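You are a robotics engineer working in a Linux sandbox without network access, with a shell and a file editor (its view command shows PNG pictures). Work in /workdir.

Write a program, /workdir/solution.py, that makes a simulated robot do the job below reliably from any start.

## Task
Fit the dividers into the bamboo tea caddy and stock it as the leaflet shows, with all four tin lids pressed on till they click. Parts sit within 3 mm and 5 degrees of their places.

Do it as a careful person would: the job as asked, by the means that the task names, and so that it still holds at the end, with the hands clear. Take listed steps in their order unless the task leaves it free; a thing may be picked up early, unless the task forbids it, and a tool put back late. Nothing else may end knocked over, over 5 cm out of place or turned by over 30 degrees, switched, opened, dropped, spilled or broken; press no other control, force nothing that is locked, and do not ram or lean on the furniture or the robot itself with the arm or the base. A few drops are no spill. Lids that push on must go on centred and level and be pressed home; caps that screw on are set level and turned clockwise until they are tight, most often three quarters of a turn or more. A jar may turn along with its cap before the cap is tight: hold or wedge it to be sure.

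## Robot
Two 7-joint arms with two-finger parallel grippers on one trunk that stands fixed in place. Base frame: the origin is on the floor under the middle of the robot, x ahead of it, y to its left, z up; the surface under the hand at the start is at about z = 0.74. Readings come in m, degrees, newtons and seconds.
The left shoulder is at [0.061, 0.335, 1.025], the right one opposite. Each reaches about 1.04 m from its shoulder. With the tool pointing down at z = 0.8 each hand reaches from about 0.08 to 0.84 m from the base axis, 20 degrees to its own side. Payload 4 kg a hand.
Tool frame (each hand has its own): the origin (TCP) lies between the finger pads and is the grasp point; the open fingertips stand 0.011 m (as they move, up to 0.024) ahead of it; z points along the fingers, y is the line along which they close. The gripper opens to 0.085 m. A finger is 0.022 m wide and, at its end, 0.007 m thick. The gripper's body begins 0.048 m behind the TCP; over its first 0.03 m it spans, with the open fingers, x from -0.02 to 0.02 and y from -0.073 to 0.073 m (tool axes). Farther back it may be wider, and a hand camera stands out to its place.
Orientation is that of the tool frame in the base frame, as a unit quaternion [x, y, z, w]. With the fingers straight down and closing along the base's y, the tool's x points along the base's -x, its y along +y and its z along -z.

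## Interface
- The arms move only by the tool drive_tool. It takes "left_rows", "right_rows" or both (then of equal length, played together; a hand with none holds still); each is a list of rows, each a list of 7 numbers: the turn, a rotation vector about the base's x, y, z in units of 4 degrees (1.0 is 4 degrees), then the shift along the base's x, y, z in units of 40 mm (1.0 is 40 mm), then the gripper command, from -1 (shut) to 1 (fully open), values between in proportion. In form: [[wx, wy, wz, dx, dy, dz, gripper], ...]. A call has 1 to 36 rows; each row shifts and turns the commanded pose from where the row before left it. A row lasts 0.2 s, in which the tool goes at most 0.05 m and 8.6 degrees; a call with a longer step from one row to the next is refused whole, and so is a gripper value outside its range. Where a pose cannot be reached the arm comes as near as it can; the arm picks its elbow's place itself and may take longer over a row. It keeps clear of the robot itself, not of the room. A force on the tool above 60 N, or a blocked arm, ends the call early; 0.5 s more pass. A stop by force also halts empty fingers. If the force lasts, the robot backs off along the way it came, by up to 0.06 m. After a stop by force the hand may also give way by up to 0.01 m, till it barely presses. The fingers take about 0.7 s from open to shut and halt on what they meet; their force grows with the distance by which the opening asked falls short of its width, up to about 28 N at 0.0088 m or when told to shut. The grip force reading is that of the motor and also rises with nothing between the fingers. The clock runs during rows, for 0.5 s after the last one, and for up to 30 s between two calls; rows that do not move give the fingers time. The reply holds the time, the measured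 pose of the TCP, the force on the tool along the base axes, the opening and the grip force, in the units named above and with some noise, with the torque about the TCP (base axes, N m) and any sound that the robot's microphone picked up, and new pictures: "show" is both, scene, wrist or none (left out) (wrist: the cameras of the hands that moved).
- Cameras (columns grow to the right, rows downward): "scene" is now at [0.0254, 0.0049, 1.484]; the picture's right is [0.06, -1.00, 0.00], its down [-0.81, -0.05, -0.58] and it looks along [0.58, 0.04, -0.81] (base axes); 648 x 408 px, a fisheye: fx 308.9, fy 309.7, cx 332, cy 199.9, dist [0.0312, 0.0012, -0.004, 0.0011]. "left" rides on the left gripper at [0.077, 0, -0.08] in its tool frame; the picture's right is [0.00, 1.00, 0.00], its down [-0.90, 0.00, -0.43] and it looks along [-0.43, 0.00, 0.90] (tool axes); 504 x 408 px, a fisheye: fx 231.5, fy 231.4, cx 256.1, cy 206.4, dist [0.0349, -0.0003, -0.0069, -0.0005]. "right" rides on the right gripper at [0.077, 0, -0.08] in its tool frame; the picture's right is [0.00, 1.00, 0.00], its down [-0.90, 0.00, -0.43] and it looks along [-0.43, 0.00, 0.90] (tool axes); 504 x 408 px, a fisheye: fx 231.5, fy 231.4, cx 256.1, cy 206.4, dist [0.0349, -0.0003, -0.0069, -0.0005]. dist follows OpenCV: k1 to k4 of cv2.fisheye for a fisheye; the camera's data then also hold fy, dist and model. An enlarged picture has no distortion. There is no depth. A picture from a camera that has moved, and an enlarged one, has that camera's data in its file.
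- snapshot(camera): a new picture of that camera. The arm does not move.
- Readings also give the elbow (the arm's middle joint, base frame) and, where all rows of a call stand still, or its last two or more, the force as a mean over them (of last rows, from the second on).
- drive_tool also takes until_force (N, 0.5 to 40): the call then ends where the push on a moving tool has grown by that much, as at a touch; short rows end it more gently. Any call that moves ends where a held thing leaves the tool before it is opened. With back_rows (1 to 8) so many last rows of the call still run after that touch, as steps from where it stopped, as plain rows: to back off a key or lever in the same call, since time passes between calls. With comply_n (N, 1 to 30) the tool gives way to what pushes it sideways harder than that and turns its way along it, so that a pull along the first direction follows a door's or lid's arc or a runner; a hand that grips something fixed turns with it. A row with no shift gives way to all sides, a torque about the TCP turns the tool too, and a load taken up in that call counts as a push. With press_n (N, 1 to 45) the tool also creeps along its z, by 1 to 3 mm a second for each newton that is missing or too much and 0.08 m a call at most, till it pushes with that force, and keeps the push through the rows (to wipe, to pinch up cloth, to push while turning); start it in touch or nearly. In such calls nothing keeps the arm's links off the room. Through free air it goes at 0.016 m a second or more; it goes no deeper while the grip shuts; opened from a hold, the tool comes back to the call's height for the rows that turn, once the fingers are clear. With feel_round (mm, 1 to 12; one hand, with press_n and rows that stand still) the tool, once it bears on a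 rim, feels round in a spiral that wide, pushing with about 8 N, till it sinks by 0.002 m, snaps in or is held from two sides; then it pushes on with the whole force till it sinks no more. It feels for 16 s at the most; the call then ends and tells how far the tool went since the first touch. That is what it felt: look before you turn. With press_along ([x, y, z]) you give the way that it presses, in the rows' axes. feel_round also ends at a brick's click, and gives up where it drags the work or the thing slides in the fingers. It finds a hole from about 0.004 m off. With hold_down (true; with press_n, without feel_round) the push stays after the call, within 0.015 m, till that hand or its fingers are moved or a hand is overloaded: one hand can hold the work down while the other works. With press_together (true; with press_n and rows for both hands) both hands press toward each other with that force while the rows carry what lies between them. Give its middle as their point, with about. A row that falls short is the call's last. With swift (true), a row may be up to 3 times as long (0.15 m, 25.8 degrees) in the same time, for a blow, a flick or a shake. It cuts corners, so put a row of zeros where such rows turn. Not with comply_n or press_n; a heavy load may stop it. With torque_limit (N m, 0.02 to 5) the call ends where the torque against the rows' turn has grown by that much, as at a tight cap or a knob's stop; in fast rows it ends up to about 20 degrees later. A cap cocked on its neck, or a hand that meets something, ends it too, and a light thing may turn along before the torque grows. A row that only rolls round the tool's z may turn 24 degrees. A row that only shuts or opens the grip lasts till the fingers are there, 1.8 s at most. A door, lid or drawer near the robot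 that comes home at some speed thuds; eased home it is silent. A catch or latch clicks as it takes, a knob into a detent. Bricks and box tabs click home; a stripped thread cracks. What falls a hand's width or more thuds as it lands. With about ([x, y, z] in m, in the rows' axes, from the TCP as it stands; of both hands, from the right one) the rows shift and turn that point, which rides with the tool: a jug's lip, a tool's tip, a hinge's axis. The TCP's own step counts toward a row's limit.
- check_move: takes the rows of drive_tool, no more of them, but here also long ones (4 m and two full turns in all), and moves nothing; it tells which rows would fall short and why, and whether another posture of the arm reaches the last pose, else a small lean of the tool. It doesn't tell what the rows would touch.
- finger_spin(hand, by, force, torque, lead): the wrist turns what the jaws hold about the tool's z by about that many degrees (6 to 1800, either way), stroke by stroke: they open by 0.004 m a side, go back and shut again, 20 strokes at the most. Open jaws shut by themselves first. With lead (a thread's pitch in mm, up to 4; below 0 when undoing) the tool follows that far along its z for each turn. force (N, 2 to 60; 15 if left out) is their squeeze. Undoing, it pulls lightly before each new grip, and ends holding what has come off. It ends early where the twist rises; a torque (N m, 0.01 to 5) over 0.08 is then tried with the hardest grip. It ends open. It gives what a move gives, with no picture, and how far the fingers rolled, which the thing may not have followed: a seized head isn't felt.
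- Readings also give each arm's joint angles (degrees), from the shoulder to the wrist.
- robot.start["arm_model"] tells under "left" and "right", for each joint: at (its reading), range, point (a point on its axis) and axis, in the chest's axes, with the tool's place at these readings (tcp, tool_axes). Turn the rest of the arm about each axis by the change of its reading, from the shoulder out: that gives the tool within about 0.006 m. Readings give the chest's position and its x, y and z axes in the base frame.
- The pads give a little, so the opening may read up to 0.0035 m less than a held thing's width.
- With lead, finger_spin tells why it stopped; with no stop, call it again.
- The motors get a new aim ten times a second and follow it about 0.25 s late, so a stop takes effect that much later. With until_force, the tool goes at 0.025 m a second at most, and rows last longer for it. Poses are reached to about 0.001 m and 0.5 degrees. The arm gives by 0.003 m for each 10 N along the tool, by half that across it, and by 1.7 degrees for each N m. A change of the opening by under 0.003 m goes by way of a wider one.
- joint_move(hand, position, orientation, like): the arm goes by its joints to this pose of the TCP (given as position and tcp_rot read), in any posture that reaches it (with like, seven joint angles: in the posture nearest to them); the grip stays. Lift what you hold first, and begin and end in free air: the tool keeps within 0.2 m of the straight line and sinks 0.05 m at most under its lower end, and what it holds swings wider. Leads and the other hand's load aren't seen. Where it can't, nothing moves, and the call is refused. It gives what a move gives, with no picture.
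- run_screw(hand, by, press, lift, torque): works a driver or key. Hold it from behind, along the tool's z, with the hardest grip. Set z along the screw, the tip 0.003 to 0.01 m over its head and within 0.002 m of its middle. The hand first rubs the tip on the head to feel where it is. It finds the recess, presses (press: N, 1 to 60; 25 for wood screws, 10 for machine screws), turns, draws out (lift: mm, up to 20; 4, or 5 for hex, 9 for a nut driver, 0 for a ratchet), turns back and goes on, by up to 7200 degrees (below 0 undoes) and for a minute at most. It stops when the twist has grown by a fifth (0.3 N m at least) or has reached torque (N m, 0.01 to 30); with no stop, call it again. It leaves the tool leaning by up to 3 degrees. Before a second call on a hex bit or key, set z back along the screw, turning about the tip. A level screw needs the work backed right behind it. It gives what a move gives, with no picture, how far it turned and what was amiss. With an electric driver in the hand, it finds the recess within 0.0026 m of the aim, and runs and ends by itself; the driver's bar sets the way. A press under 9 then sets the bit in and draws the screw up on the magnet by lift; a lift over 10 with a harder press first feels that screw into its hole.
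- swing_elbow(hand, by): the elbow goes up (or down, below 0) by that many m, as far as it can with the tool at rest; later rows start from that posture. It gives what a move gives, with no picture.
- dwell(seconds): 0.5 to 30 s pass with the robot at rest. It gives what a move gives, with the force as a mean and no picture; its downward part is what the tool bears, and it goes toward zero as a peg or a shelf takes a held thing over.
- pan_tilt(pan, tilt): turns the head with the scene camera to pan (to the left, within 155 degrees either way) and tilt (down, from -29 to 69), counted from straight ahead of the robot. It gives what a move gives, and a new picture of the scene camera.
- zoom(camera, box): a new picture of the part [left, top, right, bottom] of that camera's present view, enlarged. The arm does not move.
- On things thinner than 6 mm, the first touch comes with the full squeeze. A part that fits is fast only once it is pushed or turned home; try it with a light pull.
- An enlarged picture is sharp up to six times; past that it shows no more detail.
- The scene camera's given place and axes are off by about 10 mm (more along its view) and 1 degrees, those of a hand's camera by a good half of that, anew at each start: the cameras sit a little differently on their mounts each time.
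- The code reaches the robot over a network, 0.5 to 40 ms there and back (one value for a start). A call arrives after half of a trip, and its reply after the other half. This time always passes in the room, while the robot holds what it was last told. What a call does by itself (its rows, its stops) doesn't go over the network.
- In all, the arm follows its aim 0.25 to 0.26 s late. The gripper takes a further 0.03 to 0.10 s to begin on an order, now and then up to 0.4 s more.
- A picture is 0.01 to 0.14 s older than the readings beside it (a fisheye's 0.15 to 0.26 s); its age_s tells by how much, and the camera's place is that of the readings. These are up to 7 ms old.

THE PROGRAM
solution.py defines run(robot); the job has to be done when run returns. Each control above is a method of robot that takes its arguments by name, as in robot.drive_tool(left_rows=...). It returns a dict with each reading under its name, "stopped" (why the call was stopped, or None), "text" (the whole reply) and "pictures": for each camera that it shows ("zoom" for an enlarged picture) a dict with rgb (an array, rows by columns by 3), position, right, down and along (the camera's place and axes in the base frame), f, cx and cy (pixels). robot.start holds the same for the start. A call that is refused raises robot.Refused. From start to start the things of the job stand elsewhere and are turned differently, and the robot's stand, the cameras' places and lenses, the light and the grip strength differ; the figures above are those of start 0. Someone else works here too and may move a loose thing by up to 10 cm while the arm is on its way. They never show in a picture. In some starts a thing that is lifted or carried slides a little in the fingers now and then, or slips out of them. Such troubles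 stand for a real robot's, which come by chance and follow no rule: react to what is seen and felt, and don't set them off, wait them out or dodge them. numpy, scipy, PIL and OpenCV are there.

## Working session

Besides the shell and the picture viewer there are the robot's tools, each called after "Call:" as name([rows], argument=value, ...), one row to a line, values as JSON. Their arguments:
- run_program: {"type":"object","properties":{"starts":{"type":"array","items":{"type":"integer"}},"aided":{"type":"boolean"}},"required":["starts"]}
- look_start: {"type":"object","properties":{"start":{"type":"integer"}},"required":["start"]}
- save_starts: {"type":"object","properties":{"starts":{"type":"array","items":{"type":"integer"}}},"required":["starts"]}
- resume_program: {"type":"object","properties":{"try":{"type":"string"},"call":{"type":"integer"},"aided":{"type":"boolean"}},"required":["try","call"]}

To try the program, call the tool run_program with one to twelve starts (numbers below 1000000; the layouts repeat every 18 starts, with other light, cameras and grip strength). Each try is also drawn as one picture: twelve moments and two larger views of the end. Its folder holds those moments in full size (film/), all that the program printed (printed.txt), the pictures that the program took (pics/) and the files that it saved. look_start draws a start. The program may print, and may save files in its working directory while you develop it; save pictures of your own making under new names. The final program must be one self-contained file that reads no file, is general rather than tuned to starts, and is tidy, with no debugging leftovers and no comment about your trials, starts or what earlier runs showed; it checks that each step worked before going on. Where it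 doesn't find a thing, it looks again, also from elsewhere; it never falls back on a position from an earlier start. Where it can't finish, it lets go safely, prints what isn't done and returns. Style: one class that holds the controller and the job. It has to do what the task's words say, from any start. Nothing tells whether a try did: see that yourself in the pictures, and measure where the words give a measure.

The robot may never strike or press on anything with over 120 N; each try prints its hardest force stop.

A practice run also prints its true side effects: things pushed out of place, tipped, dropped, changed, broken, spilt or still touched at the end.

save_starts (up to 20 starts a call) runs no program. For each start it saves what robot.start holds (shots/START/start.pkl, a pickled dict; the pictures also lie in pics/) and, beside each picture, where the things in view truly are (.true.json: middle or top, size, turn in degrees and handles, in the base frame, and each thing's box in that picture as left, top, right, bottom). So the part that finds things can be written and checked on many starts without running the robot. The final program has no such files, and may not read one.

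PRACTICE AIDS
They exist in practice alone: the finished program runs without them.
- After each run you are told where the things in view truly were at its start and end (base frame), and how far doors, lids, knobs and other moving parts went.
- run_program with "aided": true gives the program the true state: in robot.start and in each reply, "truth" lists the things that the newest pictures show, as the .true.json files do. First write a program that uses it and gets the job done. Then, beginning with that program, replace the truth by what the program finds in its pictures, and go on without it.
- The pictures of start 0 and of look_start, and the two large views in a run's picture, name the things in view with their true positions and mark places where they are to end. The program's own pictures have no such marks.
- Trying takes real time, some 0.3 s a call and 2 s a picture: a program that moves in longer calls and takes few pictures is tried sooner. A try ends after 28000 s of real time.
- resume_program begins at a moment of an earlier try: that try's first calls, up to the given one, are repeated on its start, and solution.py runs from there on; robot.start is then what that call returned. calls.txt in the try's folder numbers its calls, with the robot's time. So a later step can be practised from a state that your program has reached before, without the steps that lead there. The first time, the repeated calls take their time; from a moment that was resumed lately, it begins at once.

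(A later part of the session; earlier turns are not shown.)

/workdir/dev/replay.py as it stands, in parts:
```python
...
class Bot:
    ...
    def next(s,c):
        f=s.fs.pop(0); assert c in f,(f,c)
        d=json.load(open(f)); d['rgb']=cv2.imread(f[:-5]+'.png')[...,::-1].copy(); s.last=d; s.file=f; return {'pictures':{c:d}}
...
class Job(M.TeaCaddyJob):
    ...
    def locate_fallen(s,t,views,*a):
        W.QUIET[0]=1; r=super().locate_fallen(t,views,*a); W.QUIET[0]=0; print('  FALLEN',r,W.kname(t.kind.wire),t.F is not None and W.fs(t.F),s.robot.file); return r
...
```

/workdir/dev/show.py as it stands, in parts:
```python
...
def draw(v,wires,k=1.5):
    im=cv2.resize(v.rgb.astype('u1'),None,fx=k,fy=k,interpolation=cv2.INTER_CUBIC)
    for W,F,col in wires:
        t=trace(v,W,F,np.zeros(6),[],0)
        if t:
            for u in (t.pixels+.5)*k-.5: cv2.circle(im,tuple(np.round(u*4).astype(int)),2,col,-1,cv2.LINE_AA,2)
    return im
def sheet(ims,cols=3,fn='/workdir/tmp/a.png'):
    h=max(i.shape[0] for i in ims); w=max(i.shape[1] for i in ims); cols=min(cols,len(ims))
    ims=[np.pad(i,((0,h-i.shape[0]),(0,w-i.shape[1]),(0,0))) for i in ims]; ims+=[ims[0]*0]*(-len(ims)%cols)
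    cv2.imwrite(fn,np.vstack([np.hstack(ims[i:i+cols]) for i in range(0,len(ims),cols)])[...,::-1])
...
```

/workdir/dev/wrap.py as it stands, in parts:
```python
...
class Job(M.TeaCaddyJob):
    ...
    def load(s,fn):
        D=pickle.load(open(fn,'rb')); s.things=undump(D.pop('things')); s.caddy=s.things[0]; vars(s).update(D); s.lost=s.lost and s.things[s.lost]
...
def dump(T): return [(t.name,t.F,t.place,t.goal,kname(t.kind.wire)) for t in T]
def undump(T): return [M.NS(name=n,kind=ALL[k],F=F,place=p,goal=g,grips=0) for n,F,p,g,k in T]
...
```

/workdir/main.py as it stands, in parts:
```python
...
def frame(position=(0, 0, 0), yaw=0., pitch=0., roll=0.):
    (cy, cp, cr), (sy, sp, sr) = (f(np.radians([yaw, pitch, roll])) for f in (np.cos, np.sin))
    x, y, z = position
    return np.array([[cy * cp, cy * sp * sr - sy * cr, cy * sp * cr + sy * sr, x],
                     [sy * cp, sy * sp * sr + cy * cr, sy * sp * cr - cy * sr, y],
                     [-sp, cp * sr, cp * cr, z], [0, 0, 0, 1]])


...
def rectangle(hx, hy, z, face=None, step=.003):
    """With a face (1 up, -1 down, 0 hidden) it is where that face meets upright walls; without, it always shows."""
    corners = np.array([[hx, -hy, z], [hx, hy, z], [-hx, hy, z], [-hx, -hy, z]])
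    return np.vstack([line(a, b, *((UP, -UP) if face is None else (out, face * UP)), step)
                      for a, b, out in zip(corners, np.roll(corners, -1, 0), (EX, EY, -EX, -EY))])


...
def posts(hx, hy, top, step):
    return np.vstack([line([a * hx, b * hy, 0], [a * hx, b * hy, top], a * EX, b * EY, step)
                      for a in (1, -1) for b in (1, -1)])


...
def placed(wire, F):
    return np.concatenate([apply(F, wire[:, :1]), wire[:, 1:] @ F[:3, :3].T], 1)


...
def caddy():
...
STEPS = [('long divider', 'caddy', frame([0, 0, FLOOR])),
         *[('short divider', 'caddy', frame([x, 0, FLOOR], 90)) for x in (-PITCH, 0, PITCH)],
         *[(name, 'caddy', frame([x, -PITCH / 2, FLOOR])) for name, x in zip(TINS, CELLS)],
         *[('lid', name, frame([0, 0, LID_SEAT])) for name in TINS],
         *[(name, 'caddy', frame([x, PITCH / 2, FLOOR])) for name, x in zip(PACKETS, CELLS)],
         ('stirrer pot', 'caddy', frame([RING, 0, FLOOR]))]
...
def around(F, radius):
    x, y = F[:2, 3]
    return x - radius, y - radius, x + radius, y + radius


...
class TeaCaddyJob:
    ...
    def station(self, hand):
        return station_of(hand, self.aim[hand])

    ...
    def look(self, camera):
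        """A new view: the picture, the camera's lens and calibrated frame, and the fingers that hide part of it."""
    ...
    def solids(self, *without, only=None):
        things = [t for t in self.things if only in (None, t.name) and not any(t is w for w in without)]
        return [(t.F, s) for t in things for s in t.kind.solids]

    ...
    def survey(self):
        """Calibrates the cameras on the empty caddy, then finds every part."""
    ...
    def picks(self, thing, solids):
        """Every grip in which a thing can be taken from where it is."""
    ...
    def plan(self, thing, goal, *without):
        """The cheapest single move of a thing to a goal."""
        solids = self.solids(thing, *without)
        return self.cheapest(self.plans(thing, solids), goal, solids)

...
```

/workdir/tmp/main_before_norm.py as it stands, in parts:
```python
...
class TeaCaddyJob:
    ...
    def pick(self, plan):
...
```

```bash
cd /workdir/dev; python - <<'E'
from show import *
import glob
ims=[]
for n in (103,110,113,115,117,119,217,221,224,240,245,282,286,325,329,435):
    f,=glob.glob(f'/workdir/runs/049_start415/pics/{n:03d}_*.png'); im=cv2.imread(f)[...,::-1].copy()
    im=im[30:330,100:420].copy(); cv2.putText(im,str(n),(3,15),0,.5,(255,255,0),1); ims.append(im)
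sheet(ims,4)
E
cat show.py | head -40
```

```text
"""show.py RUN call,call,... [scale] [nowire]: draws saved views with the believed wires"""
import sys,pickle; sys.path.insert(0,'/workdir')
from main import *
ALL={**KINDS,**{f'{n}/{i}':f for n,k in KINDS.items() for i,f in enumerate(getattr(k,'fallen',[]))}}
tilt_of=lambda F:np.degrees(np.arccos(min(F[2,2],1)))
def load(run,n):
    D=pickle.load(open(f'/workdir/runs/{run}/view{n:04d}.pkl','rb')); v=NS(**D['view'])
    if 'raw' not in D['view']: v.raw=v.rgb; v.rgb=v.rgb.astype('f4')
    else: develop(v,D['gains'][v.camera] if v.camera in D['gains'] else gains_for([v]))
    D['things']=[NS(name=t[0],kind=ALL.get(t[4] if len(t)>3 else t[0]),F=t[1],place=t[2],goal=t[3] if len(t)>3 else None,grips=0) for t in D['things']]; return v,NS(**D)
def draw(v,wires,k=1.5):
    im=cv2.resize(v.rgb.astype('u1'),None,fx=k,fy=k,interpolation=cv2.INTER_CUBIC)
    for W,F,col in wires:
        t=trace(v,W,F,np.zeros(6),[],0)
        if t:
            for u in (t.pixels+.5)*k-.5: cv2.circle(im,tuple(np.round(u*4).astype(int)),2,col,-1,cv2.LINE_AA,2)
    return im
def sheet(ims,cols=3,fn='/workdir/tmp/a.png'):
    h=max(i.shape[0] for i in ims); w=max(i.shape[1] for i in ims); cols=min(cols,len(ims))
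    ims=[np.pad(i,((0,h-i.shape[0]),(0,w-i.shape[1]),(0,0))) for i in ims]; ims+=[ims[0]*0]*(-len(ims)%cols)
    cv2.imwrite(fn,np.vstack([np.hstack(ims[i:i+cols]) for i in range(0,len(ims),cols)])[...,::-1])
if __name__=='__main__':
    ims=[]
    for n in sys.argv[2].split(','):
        v,D=load(sys.argv[1],int(n))
        W=[(ALL[D.held[0]].wire,D.held[1],(0,255,255))] if D.held else [(t.kind.wire,t.F,(0,255,255)) for t in D.things]
        ims.append(draw(v,[] if len(sys.argv)>4 else W,float(sys.argv[3]) if len(sys.argv)>3 else 1))
    sheet(ims)
```

View /workdir/tmp/a.png

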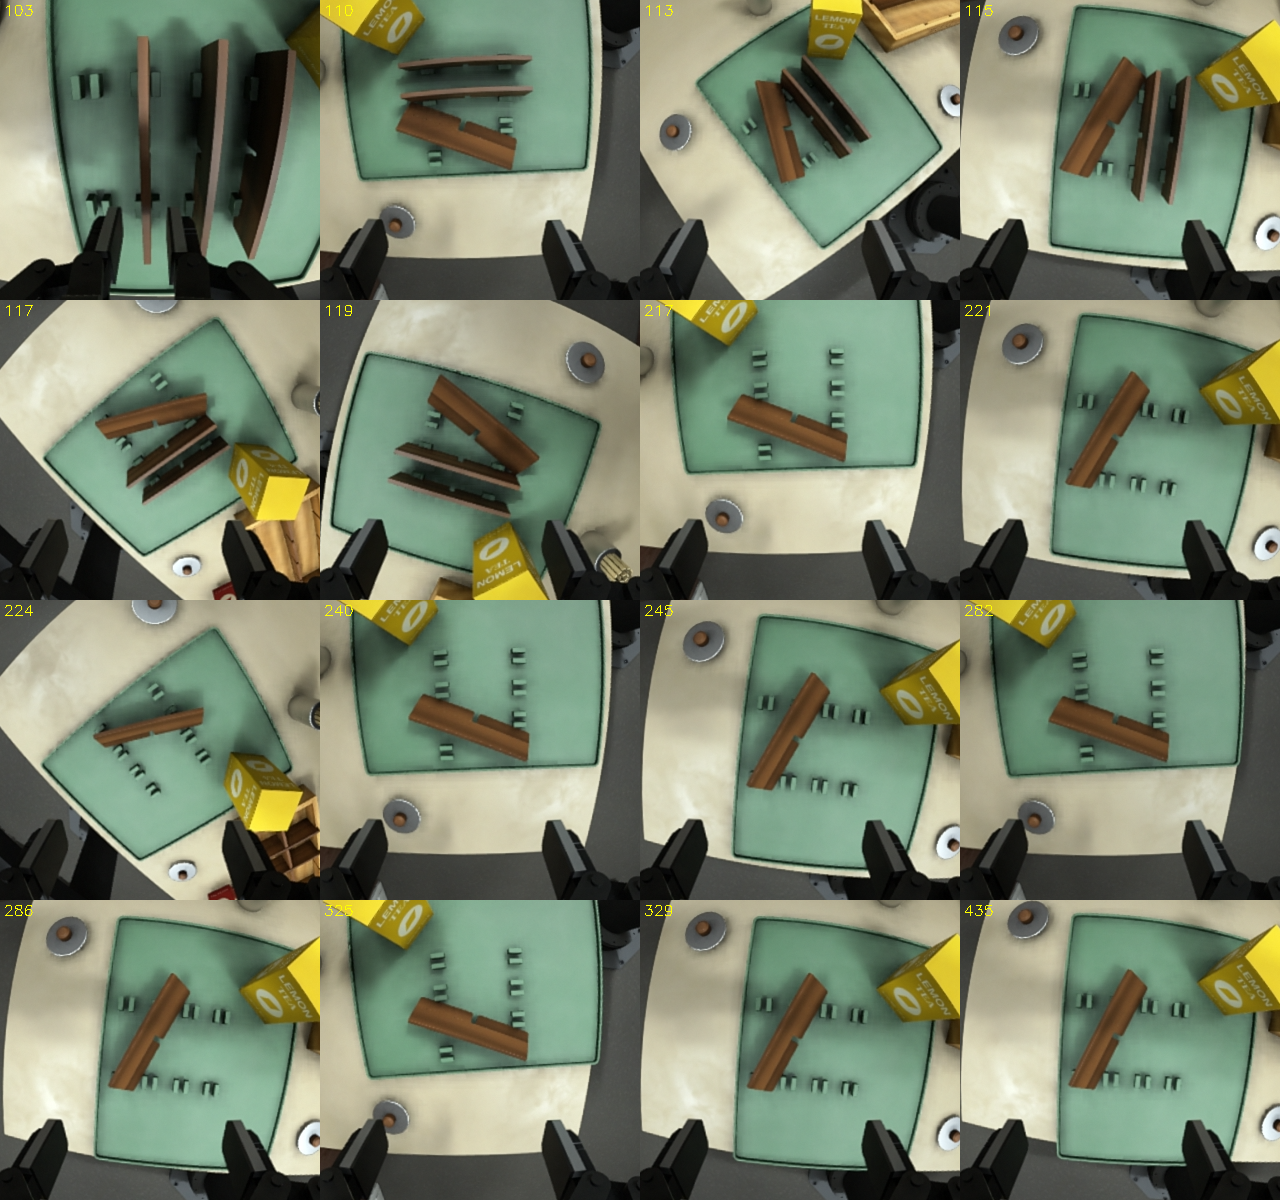

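```bash
cd /workdir/dev; cat > t415.py <<'E'
from replay import *
import pickle
W.QUIET[0]=1
RUN='049_start415'
j=Job(Bot(RUN))
try: D=pickle.load(open('/workdir/tmp/s415.pkl','rb')); j.things=W.undump(D.pop('things')); j.caddy=j.things[0]; vars(j).update(D)
except FileNotFoundError:
    j.survey(); pickle.dump(dict(things=W.dump(j.things),mount=j.mount,table=j.table,gains=j.gains),open('/workdir/tmp/s415.pkl','wb'))
sd=sorted([t for t in j.things if t.name=='short divider'],key=lambda t:-t.F[1,3])
div=sd[0]
def do(n):
    for (name,base,place),t in zip(STEPS[:n],[next(t for t in j.things if t.name=='long divider'),sd[1],sd[2]]):
        t.place=place; t.F=j.caddy.F@place
def views(*ns):
    out=[]
    for n in ns:
        f,=glob.glob(f'/workdir/runs/{RUN}/pics/{n:03d}_*.json'); j.robot.fs=[f]; out.append(j.look(f.split('_')[-1][:-5]))
    return out
if __name__=='__main__':
    import show
    ims=[]
    for n,ns in ((1,(110,113,115,117,119)),(3,(217,219,221,224,226)),(3,(431,433,435,437,439))):
        do(n); V=views(*ns); j.locate_fallen(div,V,around(div.F,.2),.3); W.QUIET[0]=1
        ims+=[show.draw(v,[(div.kind.wire,div.F,(0,255,255))],2)[100:560,260:760] for v in (V[0],V[2],V[3])]
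        if n==1:
            do(3)
            for d in range(4):
                j.daring=d; P=sorted(j.picks(div,j.solids(div)),key=lambda p:p.cost); print('daring',d,len(P),[(p.hand,round(p.cost,1),p.room,p.pick.station.round(3).tolist()) for p in P[:2]])
                print('   plan',j.plan(div,j.caddy.F@STEPS[3][2]).cost)
            ims+=[show.draw(v,[(div.kind.wire,div.F,(0,255,255))],1) for v in views(183,185,197)]
        if n==3:
            for d in range(4):
                j.daring=d; P=sorted(j.picks(div,j.solids(div)),key=lambda p:p.cost); print('daring',d,len(P),[(p.hand,round(p.cost,1),p.room,p.pick.station.round(3).tolist()) for p in P[:2]])
                print('   plan',j.plan(div,j.caddy.F@STEPS[3][2]).cost)
    show.sheet(ims,3)
E
time python t415.py 2>&1 | grep -v "^  =>" | cut -c1-260
```

```text
calib left [6.1 0.3 -2.8 | -0.1 0.5 -0.1] [679.9 49.2 738.7 | -96.2 0.0 0.0]
calib right [3.6 1.6 1.3 | 0.0 0.2 -0.1] [680.5 49.7 739.3 | -96.2 0.0 0.0]
calib scene [4.5 -7.0 -4.8 | -0.2 -0.1 -0.3] [680.5 49.7 739.3 | -96.2 0.0 0.0]
      search leaflet 0.84 [826.0 -28.0 739.3 | 4.0 0.0 0.0] []
      fit leaflet q=0.68 n=1688 d=[-0.1 -11.4 0.0 | 0.6 0.0 0.0]
      search red packet 0.91 [518.0 10.0 741.3 | 0.0 0.0 0.0] [0.55, 0.53, 0.52, 0.51]
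      fit red packet q=0.77 n=1959 d=[-0.0 0.0 -1.5 | -0.5 0.0 0.0]
      search green packet 0.81 [870.0 -428.0 741.3 | 9.1 0.0 0.0] [0.55, 0.53, 0.51, 0.51]
      fit green packet q=0.75 n=516 d=[0.5 -0.1 -1.6 | 1.7 0.0 0.0]
      search yellow packet 0.91 [686.0 278.0 741.3 | 50.2 0.0 0.0] [0.55, 0.53, 0.51, 0.51]
      fit yellow packet q=0.69 n=1597 d=[-0.6 0.1 2.1 | -0.2 0.0 0.0]
      search purple packet 0.85 [720.0 -228.0 741.3 | 0.0 0.0 0.0] [0.55, 0.53, 0.51, 0.51]
      fit purple packet q=0.71 n=1658 d=[-0.4 -0.6 2.1 | -0.1 0.0 0.0]
      search black tin 0.78 [592.0 -296.0 741.3 | 0.0 0.0 0.0] [0.5, 0.5, 0.5, 0.5]
      fit black tin q=0.46 n=1495 d=[0.7 -1.7 1.5 | 0.0 0.0 0.0]
      search blue tin 0.87 [688.0 -318.0 741.3 | 0.0 0.0 0.0] [0.5, 0.5, 0.5, 0.5]
      fit blue tin q=0.52 n=1088 d=[0.4 0.6 1.8 | 0.0 0.0 0.0]
      search orange tin 0.88 [490.0 -392.0 741.3 | 0.0 0.0 0.0] [0.5, 0.5, 0.5, 0.5]
      fit orange tin q=0.54 n=790 d=[0.7 0.7 4.2 | 0.0 0.0 0.0]
      search pink tin 0.79 [728.0 -526.0 741.3 | 0.0 0.0 0.0] [0.5, 0.5, 0.5, 0.5]
      fit pink tin q=0.52 n=849 d=[-0.6 -0.3 -2.3 | 0.0 0.0 0.0]
      search lid 0.86 [710.0 546.0 741.3 | 0.0 0.0 0.0] [0.86, 0.85, 0.74, 0.56]
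      fit lid q=0.70 n=405 d=[0.1 0.8 -1.8 | 0.0 0.0 0.0]
      fit lid q=0.69 n=219 d=[0.7 -0.8 -1.2 | 0.0 0.0 0.0]
      fit lid q=0.67 n=887 d=[-1.4 1.1 -1.3 | 0.0 0.0 0.0]
      fit lid q=0.68 n=628 d=[-0.5 2.7 3.9 | 0.0 0.0 0.0]
      search lid 0.86 [498.0 -542.0 741.3 | 0.0 0.0 0.0] [0.85, 0.74, 0.56, 0.55]
      fit lid q=0.69 n=219 d=[0.7 -0.8 -1.2 | 0.0 0.0 0.0]
      fit lid q=0.67 n=887 d=[-1.4 1.1 -1.3 | 0.0 0.0 0.0]
      fit lid q=0.68 n=628 d=[-0.5 2.7 3.9 | 0.0 0.0 0.0]
      search lid 0.85 [492.0 148.0 741.3 | 0.0 0.0 0.0] [0.74, 0.56, 0.55, 0.53]
      fit lid q=0.67 n=887 d=[-1.4 1.1 -1.3 | 0.0 0.0 0.0]
      fit lid q=0.68 n=628 d=[-0.5 2.7 3.9 | 0.0 0.0 0.0]
      search lid 0.74 [484.0 -280.0 741.3 | 0.0 0.0 0.0] [0.56, 0.55, 0.53, 0.52]
      fit lid q=0.68 n=628 d=[-0.5 2.7 3.9 | 0.0 0.0 0.0]
      search stirrer pot 0.80 [812.0 316.0 741.3 | 0.0 0.0 0.0] [0.52, 0.52, 0.51, 0.51]
      fit stirrer pot q=0.64 n=1131 d=[-0.0 0.6 -1.5 | 0.0 0.0 0.0]
      search long divider 0.93 [596.0 448.0 741.3 | 1.7 0.0 0.0] [0.7, 0.68, 0.65, 0.65]
      fit long divider q=0.59 n=1990 d=[0.6 0.9 1.6 | -0.5 0.0 0.0]
      search short divider 0.89 [599.0 334.0 741.3 | 0.0 0.0 0.0] [0.89, 0.88, 0.71, 0.68]
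      fit short divider q=0.62 n=1561 d=[1.1 1.1 2.3 | 1.2 0.0 0.0]
      fit short divider q=0.56 n=1356 d=[1.7 1.8 1.5 | 1.2 0.0 0.0]
      fit short divider q=0.55 n=1433 d=[0.1 -0.2 1.4 | 1.3 0.0 0.0]
      search short divider 0.89 [596.0 409.0 741.3 | 0.0 0.0 0.0] [0.87, 0.71, 0.68, 0.68]
      fit short divider q=0.56 n=1335 d=[1.7 1.8 1.6 | 1.2 0.0 0.0]
      fit short divider q=0.65 n=1128 d=[0.0 -0.2 1.5 | 1.3 0.0 0.0]
      search short divider 0.89 [596.0 409.0 741.3 | 0.0 0.0 0.0] [0.71, 0.68, 0.68, 0.67]
      fit short divider q=0.66 n=1073 d=[1.6 1.9 1.9 | 1.2 0.0 0.0]
  FALLEN True short divider/0 [609.8 419.2 760.6 | -21.6 0.1 47.4] /workdir/runs/049_start415/pics/119_left.json
daring 0 19 [('right', np.float64(5.6), 0.008, [0.562, 0.42, 0.776, -21.643, -0.093, 47.439]), ('right', np.float64(5.8), 0.008, [0.562, 0.42, 0.776, 158.357, 0.093, -47.439])]
   plan 6.7987964433916845
daring 1 19 [('right', np.float64(5.6), 0.008, [0.562, 0.42, 0.776, -21.643, -0.093, 47.439]), ('right', np.float64(5.8), 0.008, [0.562, 0.42, 0.776, 158.357, 0.093, -47.439])]
   plan 6.7987964433916845
daring 2 19 [('right', np.float64(5.6), 0.008, [0.562, 0.42, 0.776, -21.643, -0.093, 47.439]), ('right', np.float64(5.8), 0.008, [0.562, 0.42, 0.776, 158.357, 0.093, -47.439])]
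   plan 6.7987964433916845
daring 3 19 [('right', np.float64(5.6), 0.008, [0.562, 0.42, 0.776, -21.643, -0.093, 47.439]), ('right', np.float64(5.8), 0.008, [0.562, 0.42, 0.776, 158.357, 0.093, -47.439])]
   plan 6.7987964433916845
  FALLEN True short divider/0 [610.3 419.6 760.3 | -21.8 -0.1 54.5] /workdir/runs/049_start415/pics/226_left.json
daring 0 0 []
   plan inf
daring 1 0 []
   plan inf
daring 2 0 []
   plan inf
daring 3 0 []
   plan inf
  FALLEN True short divider/0 [575.6 419.0 759.5 | -18.3 -0.0 54.4] /workdir/runs/049_start415/pics/439_left.json
daring 0 0 []
   plan inf
daring 1 0 []
   plan inf
daring 2 0 []
   plan inf
daring 3 0 []
   plan inf
real	2m23.039s
user	3m19.949s
sys	0m0.777s
```

View /workdir/tmp/a.png

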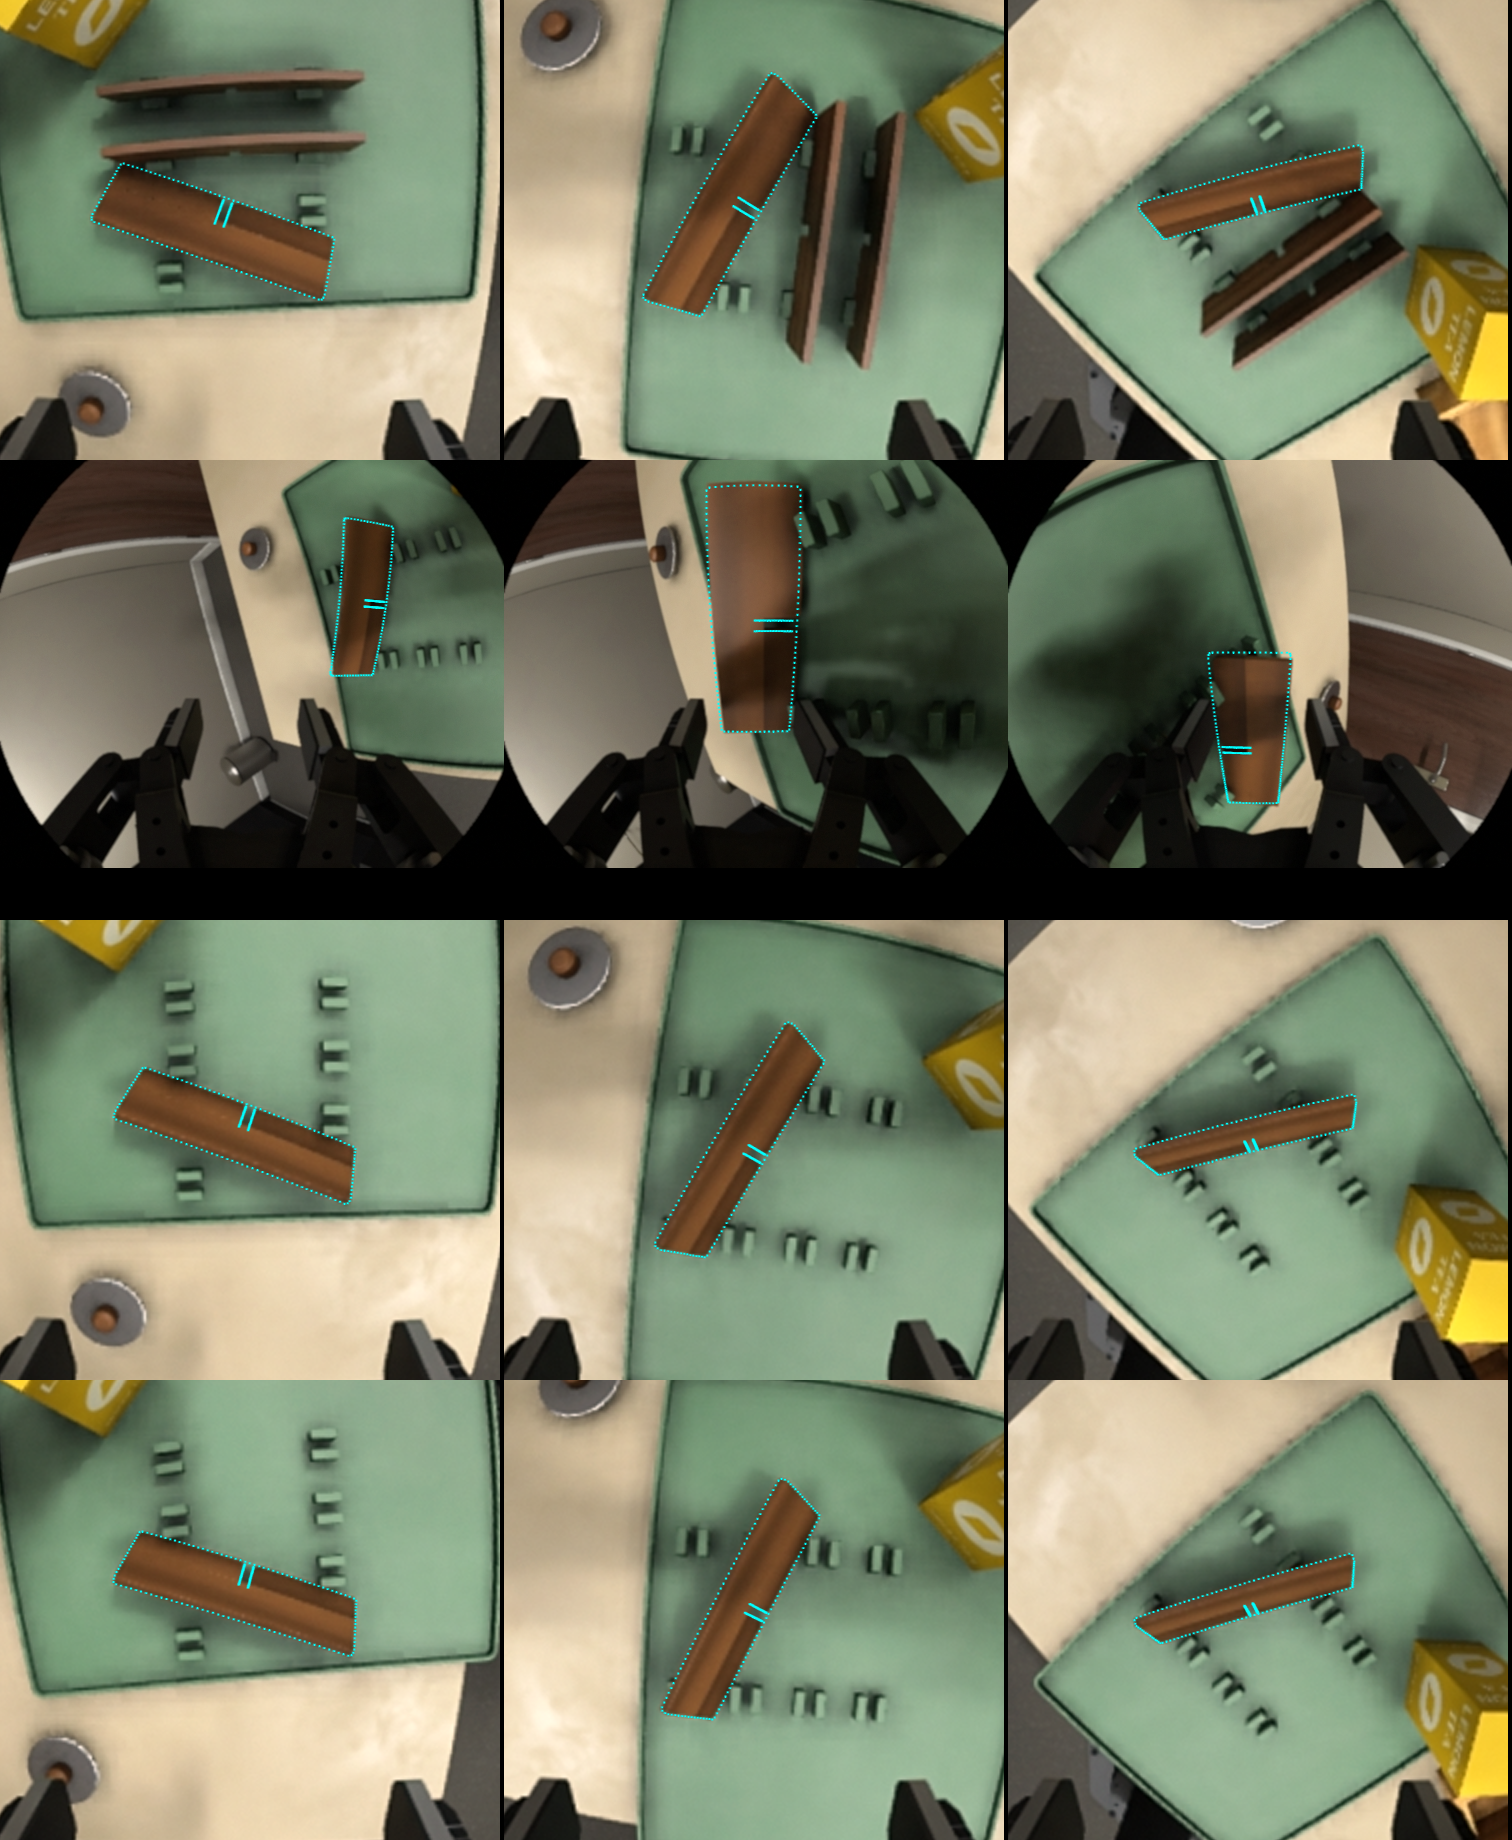

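```bash
cd /workdir/dev; cat wrap.py; cat stress.py; cat mild.py
```

```text
"""development wrapper: logs what main.py does"""
import sys, time, pickle, traceback, functools, importlib, copy
sys.path.insert(0,'/workdir')
import numpy as np
import main as M
np.set_printoptions(suppress=True,linewidth=200)
M.tilt_of=lambda F:np.degrees(np.arccos(min(F[2,2],1)))
LOG=open('dev.txt','w')
def log(*a): print(*a,file=LOG,flush=True)
M.print=lambda *a:(log('  !!',*a),print(*a))
def fs(F): 
    e=M.Rotation.from_matrix(F[:3,:3]).as_euler('ZYX',degrees=True); return f"[{F[0,3]*1e3:.1f} {F[1,3]*1e3:.1f} {F[2,3]*1e3:.1f} | {e[0]:.1f} {e[1]:.1f} {e[2]:.1f}]"
class Tap:
    def __init__(s,r): s.r=r; s.start=r.start; s.Refused=r.Refused; s.n=0; s.truth=[]; s.keys=set(r.start)
    def __getattr__(s,n):
        def f(**k):
            o=getattr(s.r,n)(**k); s.n+=1
            if o.get('truth'): s.truth=o['truth']
            extra={a:b for a,b in o.items() if a not in s.keys and a not in('truth','taken') and 'mean force' not in a and 'joints allow' not in a and not a.startswith('stopped')}
            h=[a[:-5] for a in k if a.endswith('_rows')]
            if o.get('stopped') or extra or 'press_n' in k:
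                log(f"     #{s.n} t={o.get('time_s')} {n}",{a:b for a,b in k.items() if 'rows' not in a},*[(o[x+'_position'],o[x+'_force'],o[x+'_finger_gap']) for x in h],(o.get('stopped') or '').split('; the commanded')[0].replace('the force on the tool changed by as much as was asked','touch'),extra or '')
            return o
        return f
_fit=M.fit; _search=M.search; QUIET=[0]
ALL={**M.KINDS,**{f'{n}/{i}':f for n,k in M.KINDS.items() for i,f in enumerate(getattr(k,'fallen',[]))}}
def kname(w): return next((n for n,k in ALL.items() if k.wire is w),'caddy+')
def fit(wire,F,views,spread,*a,**k):
    r=_fit(wire,F,views,spread,*a,**k)
    if not QUIET[0]: log(f"      fit {kname(wire)} q={r.quality:.2f} n={r.count} d={fs(M.inverse(F)@r.F)}")
    return r
def search(kind,views,area,*a,**k):
    R=_search(kind,views,area,*a,**k); r=R[0]
    if not QUIET[0] and (area[2]-area[0]>.36 or r.score<.6): log(f"      search {kname(kind.wire)} {r.score:.2f} {fs(r.F)}",[round(float(x.score),2) for x in R[1:]])
    return R
M.fit=fit; M.search=search
class Job(M.TeaCaddyJob):
    def true(s,t):
        c=[u for u in s.robot.truth if t.name.split()[0] in u['name'] and t.name.split()[-1] in u['name']]
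        if not c: return ''
        u=min(c,key=lambda u:np.linalg.norm(u['centre'][:2]-t.F[:2,3]))
        F=M.frame(u['centre'],u['yaw']); mid=M.apply(t.F@getattr(t.kind,'rest',np.eye(4)),[.0285,0,.022] if t.name=='caddy' else [0,0,M.KINDS[t.name].height/2])
        return f"TRUE-err {((mid-u['centre'])*1e3).round(1)} yaw {M.wrap(M.yaw_of(t.F)-u['yaw'],90) if t.kind.turn else 0:.1f} tilt {u['tilt']}"
    def look(s,c):
        v=super().look(c); v.n=s.robot.n
        d={k:x for k,x in vars(v).items()}; d.pop('rgb')
        pickle.dump(dict(view=d,things=dump(s.things),held=s.held and (kname(s.held.thing.kind.wire),s.held_frame()),truth=s.robot.truth,table=s.table,gains=s.gains,pose=None if c=='scene' else s.pose(c)),open(f'view{v.n:04d}.pkl','wb'))
        if s.things[2:]: log(f"    look #{v.n} {c}",'' if c=='scene' else f"land {fs(M.inverse(s.aim[c])@s.pose(c))} j {np.round(s.now[c+'_joint angles']).astype(int)}")
        return v
    def calibrate(s,c,*a,**k):
        QUIET[0]=1
        try: F=super().calibrate(c,*a,**k)
        finally: QUIET[0]=0
        log('calib',c,fs(s.mount[c]),fs(F)); return F
    def survey(s):
        if s.state: return True
        super().survey()
        for t in s.things: log('  ',t.name,fs(t.F),s.true(t))
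        return True
    def save(s):
        pickle.dump(dict(things=dump(s.things),mount=s.mount,table=s.table,gap=s.gap,gains=s.gains,aim=s.aim,parked=s.parked,lost=s.lost and [t is s.lost for t in s.things].index(True)),open(f'state{s.robot.n:04d}.pkl','wb'))
    def load(s,fn):
        D=pickle.load(open(fn,'rb')); s.things=undump(D.pop('things')); s.caddy=s.things[0]; vars(s).update(D); s.lost=s.lost and s.things[s.lost]
    def head(s,name): log(f"== {name} #{s.robot.n} t={s.now['time_s']} real {time.time()-s.t0:.0f} cpu {time.process_time()-s.c0:.0f}"); s.save()
    def stock(s,parts,base,place):
        s.head(parts[0].name)
        if s.limit is not None and s.done()>=s.limit: raise LookupError('dev limit')
        super().stock(parts,base,place)
    def done(s): return sum((t.place is not None)+(t.kind is M.KINDS['shut tin']) for t in s.things)
    def review(s):
        s.head('review'); r=super().review(); log('  FINAL',final(s.robot.truth)); return r
    def grip(s,p):
        if p.first: log(f'  via {p.first.hand} cost {p.cost:.1f} lean {np.degrees(np.arcsin(p.grasp[2,0])):.0f} to {p.put.station.round(3)}'); p.first.put=p.put; return super().grip(p)
        log(f"  pick {p.thing.name} {p.hand} cost {p.cost:.1f} room {p.room} from {p.pick.station.round(3)} ({p.pick.cost:.1f}) to {p.put.station.round(3)} ({p.put.cost:.1f})",'ASIDE' if p.aside is not None else '')
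        super().grip(p); log('  picked',s.now[p.hand+'_finger_gap'],s.now[p.hand+'_gripper_force'],s.now[p.hand+'_force'])
    def inspect(s,c):
        super().inspect(c); d=M.inverse(s.held.gripped)@s.held.F
        log('    held',fs(d),s.true(s.held.thing),'caddy',s.true(s.caddy),'SLID' if np.linalg.norm(d[:3,3])>.003 or M.tilt_of(d)>2.5 else '')
    def recover(s):
        t=s.lost
        if t:
            log('  LOST at',fs(t.F)); s.look('scene'); log('  LOST truth',[(u['name'],np.round(u['centre'],3).tolist(),u['yaw'],u['tilt']) for u in s.robot.truth if t.name.split()[0] in u['name'] and t.name.split()[-1] in u['name']])
        super().recover()
    def locate_fallen(s,t,views,*a):
        QUIET[0]=1; c=time.process_time()
        try: r=super().locate_fallen(t,views,*a)
        finally: QUIET[0]=0
        log(f'  FOUND {r} {kname(t.kind.wire)}',t.F is not None and fs(t.F),s.true(t) if t.F is not None else '',[v.n for v in views],f'cpu {time.process_time()-c:.0f}'); return r
    def meeting(s,*a):
        r=super().meeting(*a)
        if s.held: log('    meeting',r.cost,getattr(r,'turn',0),np.round(getattr(r,'station',0),2))
        return r
    def close_on(s,*a):
        try: super().close_on(*a)
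        finally: log('    closed',{h:(s.now[h+'_force'],s.now[h+'_finger_gap'],np.round(s.now[h+'_joint angles']).astype(int).tolist()) for h in M.SHOULDER if h not in s.parked})
    def lift_off(s):
        h=s.held.hand
        try: super().lift_off()
        finally: log('    lifted',{k:v for k,v in s.now.items() if k.startswith(h) and 'force' in k})
    def way_to_open_table(s,t):
        r=super().way_to_open_table(t); log('  SLIDE',fs(t.F),r.round(3)); return r
    def settle(s):
        n=s.robot.n; super().settle(); log('    settle',(s.robot.n-n)//2,((s.held_frame()-s.caddy.F@s.held.thing.goal)[:3,3]*1e3).round(1))
    def misfit(s,t,views):
        r=super().misfit(t,views); log(f'  misfit {t.name} {r*1e3:.1f}',fs(M.inverse(s.caddy.F@t.goal)@t.F),s.true(t)); return r
def dump(T): return [(t.name,t.F,t.place,t.goal,kname(t.kind.wire)) for t in T]
def undump(T): return [M.NS(name=n,kind=ALL[k],F=F,place=p,goal=g,grips=0) for n,F,p,g,k in T]
def final(T):
    """true errors of tins and packets, in the frame of the dividers"""
    try:
        c=[u for u in T if 'caddy' in u['name']][0]; L=[u for u in T if 'long' in u['name']][0]
        C=M.frame(c['centre'],c['yaw'])@M.frame([-.0285,0,0]); out=[]
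        for n,b,p in STEPS0[4:]:
            u=[u for u in T if n.split()[0] in u['name'] and n!='lid']
            if u: out.append(n[:3]+str(((M.apply(M.inverse(C),u[0]['centre'])-p[:3,3])[:2]*1e3).round(1)))
        return ' '.join(out)
    except Exception as e: return repr(e)
STEPS0=list(M.STEPS)
def go(robot,limit=None,state=None,lost=None):
    j=Job(Tap(robot)); j.t0=time.time(); j.c0=time.process_time(); j.limit=limit; j.state=state
    try:
        if state: j.load(state); M.STEPS[:]=M.STEPS[j.done():]
        if lost:
            j.lost=min((t for t in j.loose() if t.name==lost[0]),key=lambda t:np.linalg.norm(t.F[:2,3]-lost[1][:2])); j.lost.F=M.frame(lost[1]); j.parked=set()
            for h in M.SHOULDER: j.aim[h]=j.pose(h); j.gap[h]=max(j.now[h+'_finger_gap'],0)
        if state and j.lost: j.recover()
        j.run()
    except Exception: log(traceback.format_exc()); print(traceback.format_exc())
    log(f"END t={j.now['time_s']} real {time.time()-j.t0:.0f} cpu {time.process_time()-j.c0:.0f}")
"""development only: the whole job, letting go of some parts in mid-air to practise the recovery"""
from wrap import *
import os
class Stress(Job):
    def stock(s,parts,base,place):
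        s.step+=1; s.due=s.step in s.drops
        try: super().stock(parts,base,place)
        except LookupError:
            log(traceback.format_exc()); print('FAILED',parts[0].name); lost=s.lost; s.stand_clear()
            if lost is None or lost.kind.family in('divider','tin'): raise
            s.things=[t for t in s.things if t is not lost]; s.lost=None
    def put(s,base,place):
        if not s.due: return super().put(base,place)
        s.due=False; h=s.held.hand; t=s.held.thing; r=s.rng
        s.move(h,[s.station(h)+.015*M.LIFT],.008)
        way=M.column(h,s.station(h),s.station(h)[2]+r.uniform(.07,.125)); s.move(h,way[1:],.02)
        for _ in range(20):
            lean=r.choice([-1,1])*r.uniform(35,65) if t.name=='lid' else r.choice([-1,1])*r.uniform(12,35) if 'tin' in t.name else r.uniform(-22,22)
            st=way[-1]+[0,0,0,0,lean,r.uniform(-8,8)]
            if M.strain(h,st)<np.inf and M.crowding(M.apply(M.hand_frame(st),M.hand_skin(.06)),s.solids(t))<1: s.move(h,[st],.02); break
        t.F=s.held_frame(); s.held=None; s.lost=t; s.set_gap(h,t.kind.width+.008); s.head('dropped '+t.name)
        raise RuntimeError('DEV drop of '+t.name)
def go(robot,sets,state=None):
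    j=Stress(Tap(robot)); j.t0=time.time(); j.c0=time.process_time(); j.limit=None; j.state=state
    n=int(os.getcwd().split('start')[-1]); j.rng=np.random.default_rng(n); j.drops=sets[n]; j.step=-1
    try:
        if state: j.load(state); j.step+=j.done(); M.STEPS[:]=M.STEPS[j.done():]
        j.run()
    except Exception: log(traceback.format_exc()); print(traceback.format_exc())
    log(f"END t={j.now['time_s']} real {time.time()-j.t0:.0f} cpu {time.process_time()-j.c0:.0f}")
"""development only: the whole job, letting go of some parts in mid-air to practise the recovery"""
from wrap import *
import os
class Stress(Job):
    def stock(s,parts,base,place):
        s.step+=1; s.due=s.step in s.drops
        try: super().stock(parts,base,place)
        except LookupError:
            log(traceback.format_exc()); print('FAILED',parts[0].name); lost=s.lost; s.stand_clear()
            if lost is None or lost.kind.family in('divider','tin'): raise
            s.things=[t for t in s.things if t is not lost]; s.lost=None
    def put(s,base,place):
        if not s.due: return super().put(base,place)
        s.due=False; h=s.held.hand; t=s.held.thing; r=s.rng
        s.move(h,[s.station(h)+.015*M.LIFT],.008)
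        top=s.safe_height(h); carry=r.random()<.4
        way=M.column(h,s.station(h),top if carry else s.station(h)[2]+r.uniform(.05,.125)); s.move(h,way[1:],.02)
        if carry:
            far=M.column(h,s.station_for(base.F@place if base else place),top)[-1]; s.move(h,[M.blend(way[-1],far,r.uniform(.15,.7))],.03); way=[s.station(h)]
        for _ in range(20):
            st=way[-1]+[0,0,0,0,r.uniform(-12,12),r.uniform(-4,4)]
            if M.strain(h,st)<np.inf and M.crowding(M.apply(M.hand_frame(st),M.hand_skin(.06)),s.solids(t))<1: s.move(h,[st],.02); break
        t.F=s.held_frame(); s.held=None; s.lost=t; s.set_gap(h,t.kind.width+.008); s.head('dropped '+t.name)
        raise RuntimeError('DEV drop of '+t.name)
def go(robot,sets,state=None):
    j=Stress(Tap(robot)); j.t0=time.time(); j.c0=time.process_time(); j.limit=None; j.state=state
    n=int(os.getcwd().split('start')[-1]); j.rng=np.random.default_rng(n); j.drops=sets[n]; j.step=-1
    try:
        if state: j.load(state); j.step+=j.done(); M.STEPS[:]=M.STEPS[j.done():]
        j.run()
    except Exception: log(traceback.format_exc()); print(traceback.format_exc())
    log(f"END t={j.now['time_s']} real {time.time()-j.t0:.0f} cpu {time.process_time()-j.c0:.0f}")
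```

```bash
cd /workdir/dev; cat > tpeg.py <<'E'
from t415 import *
import show
V=views(217,219,221,224,226); near=views(103,185)
D=[t for t in j.things if 'divider' in t.name]
for t in D: print(t.name,W.fs(t.F))
def pegs(x,hx,y0,y1,h):
    return np.vstack([placed(np.vstack([rectangle(hx,(y1-y0)/2,h,1,.001),posts(hx,(y1-y0)/2,h,.001)]),frame([a*x,b*(y0+y1)/2,0])) for a in (1,-1) for b in (1,-1)])
from scipy.optimize import minimize
def score(p,show_=False):
    s=0
    for t in sd[1:]:
        r=M._fit(pegs(*p),t.F,V,[.5,.5,.01,0,0,.2]) if hasattr(M,'_fit') else W._fit(pegs(*p),t.F,V,[.5,.5,.01,0,0,.2]); s+=r.quality
    return s/2
best=[.04,.006,.003,.009,.014]
for rnd in range(2):
  for i,vals in enumerate([np.arange(.036,.048,.001),[.004,.005,.006,.007,.008],[.0028,.0035,.004],[.006,.007,.008,.009,.01,.011],np.arange(.008,.024,.002)]):
    sc=[score(best[:i]+[v]+best[i+1:]) for v in vals]; best[i]=float(vals[int(np.argmax(sc))]); print(i,np.round(sc,2),best[i])
ims=[show.draw(v,[(pegs(*best),t.F,(0,255,255)) for t in D],3)[150:800,400:1100] for v in (V[0],V[3])]+[show.draw(v,[(pegs(*best),t.F,(0,255,255)) for t in D],2)[:650,200:900] for v in near]
show.sheet(ims,2)
E
time python tpeg.py
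```

```text
long divider [596.5 448.9 742.9 | 1.2 0.0 0.0]
short divider [600.1 335.1 743.6 | 1.2 0.0 0.0]
short divider [599.0 372.8 742.9 | 1.3 0.0 0.0]
short divider [597.6 410.9 743.2 | 1.2 0.0 0.0]
0 [0.27 0.28 0.28 0.31 0.33 0.35 0.4  0.39 0.45 0.53 0.55 0.47 0.41] 0.046000000000000006
1 [0.45 0.47 0.55 0.54 0.45] 0.006
2 [0.56 0.51 0.47] 0.0028
3 [0.41 0.39 0.49 0.56 0.52 0.35] 0.009
4 [0.53 0.57 0.58 0.56 0.51 0.45 0.35 0.33] 0.012
0 [0.26 0.27 0.28 0.32 0.34 0.35 0.41 0.44 0.5  0.53 0.58 0.52 0.45] 0.046000000000000006
1 [0.47 0.5  0.58 0.55 0.46] 0.006
2 [0.58 0.54 0.49] 0.0028
3 [0.47 0.4  0.49 0.58 0.55 0.46] 0.009
4 [0.53 0.57 0.58 0.56 0.51 0.45 0.35 0.33] 0.012
real	0m5.673s
user	0m10.885s
sys	0m0.120s
```

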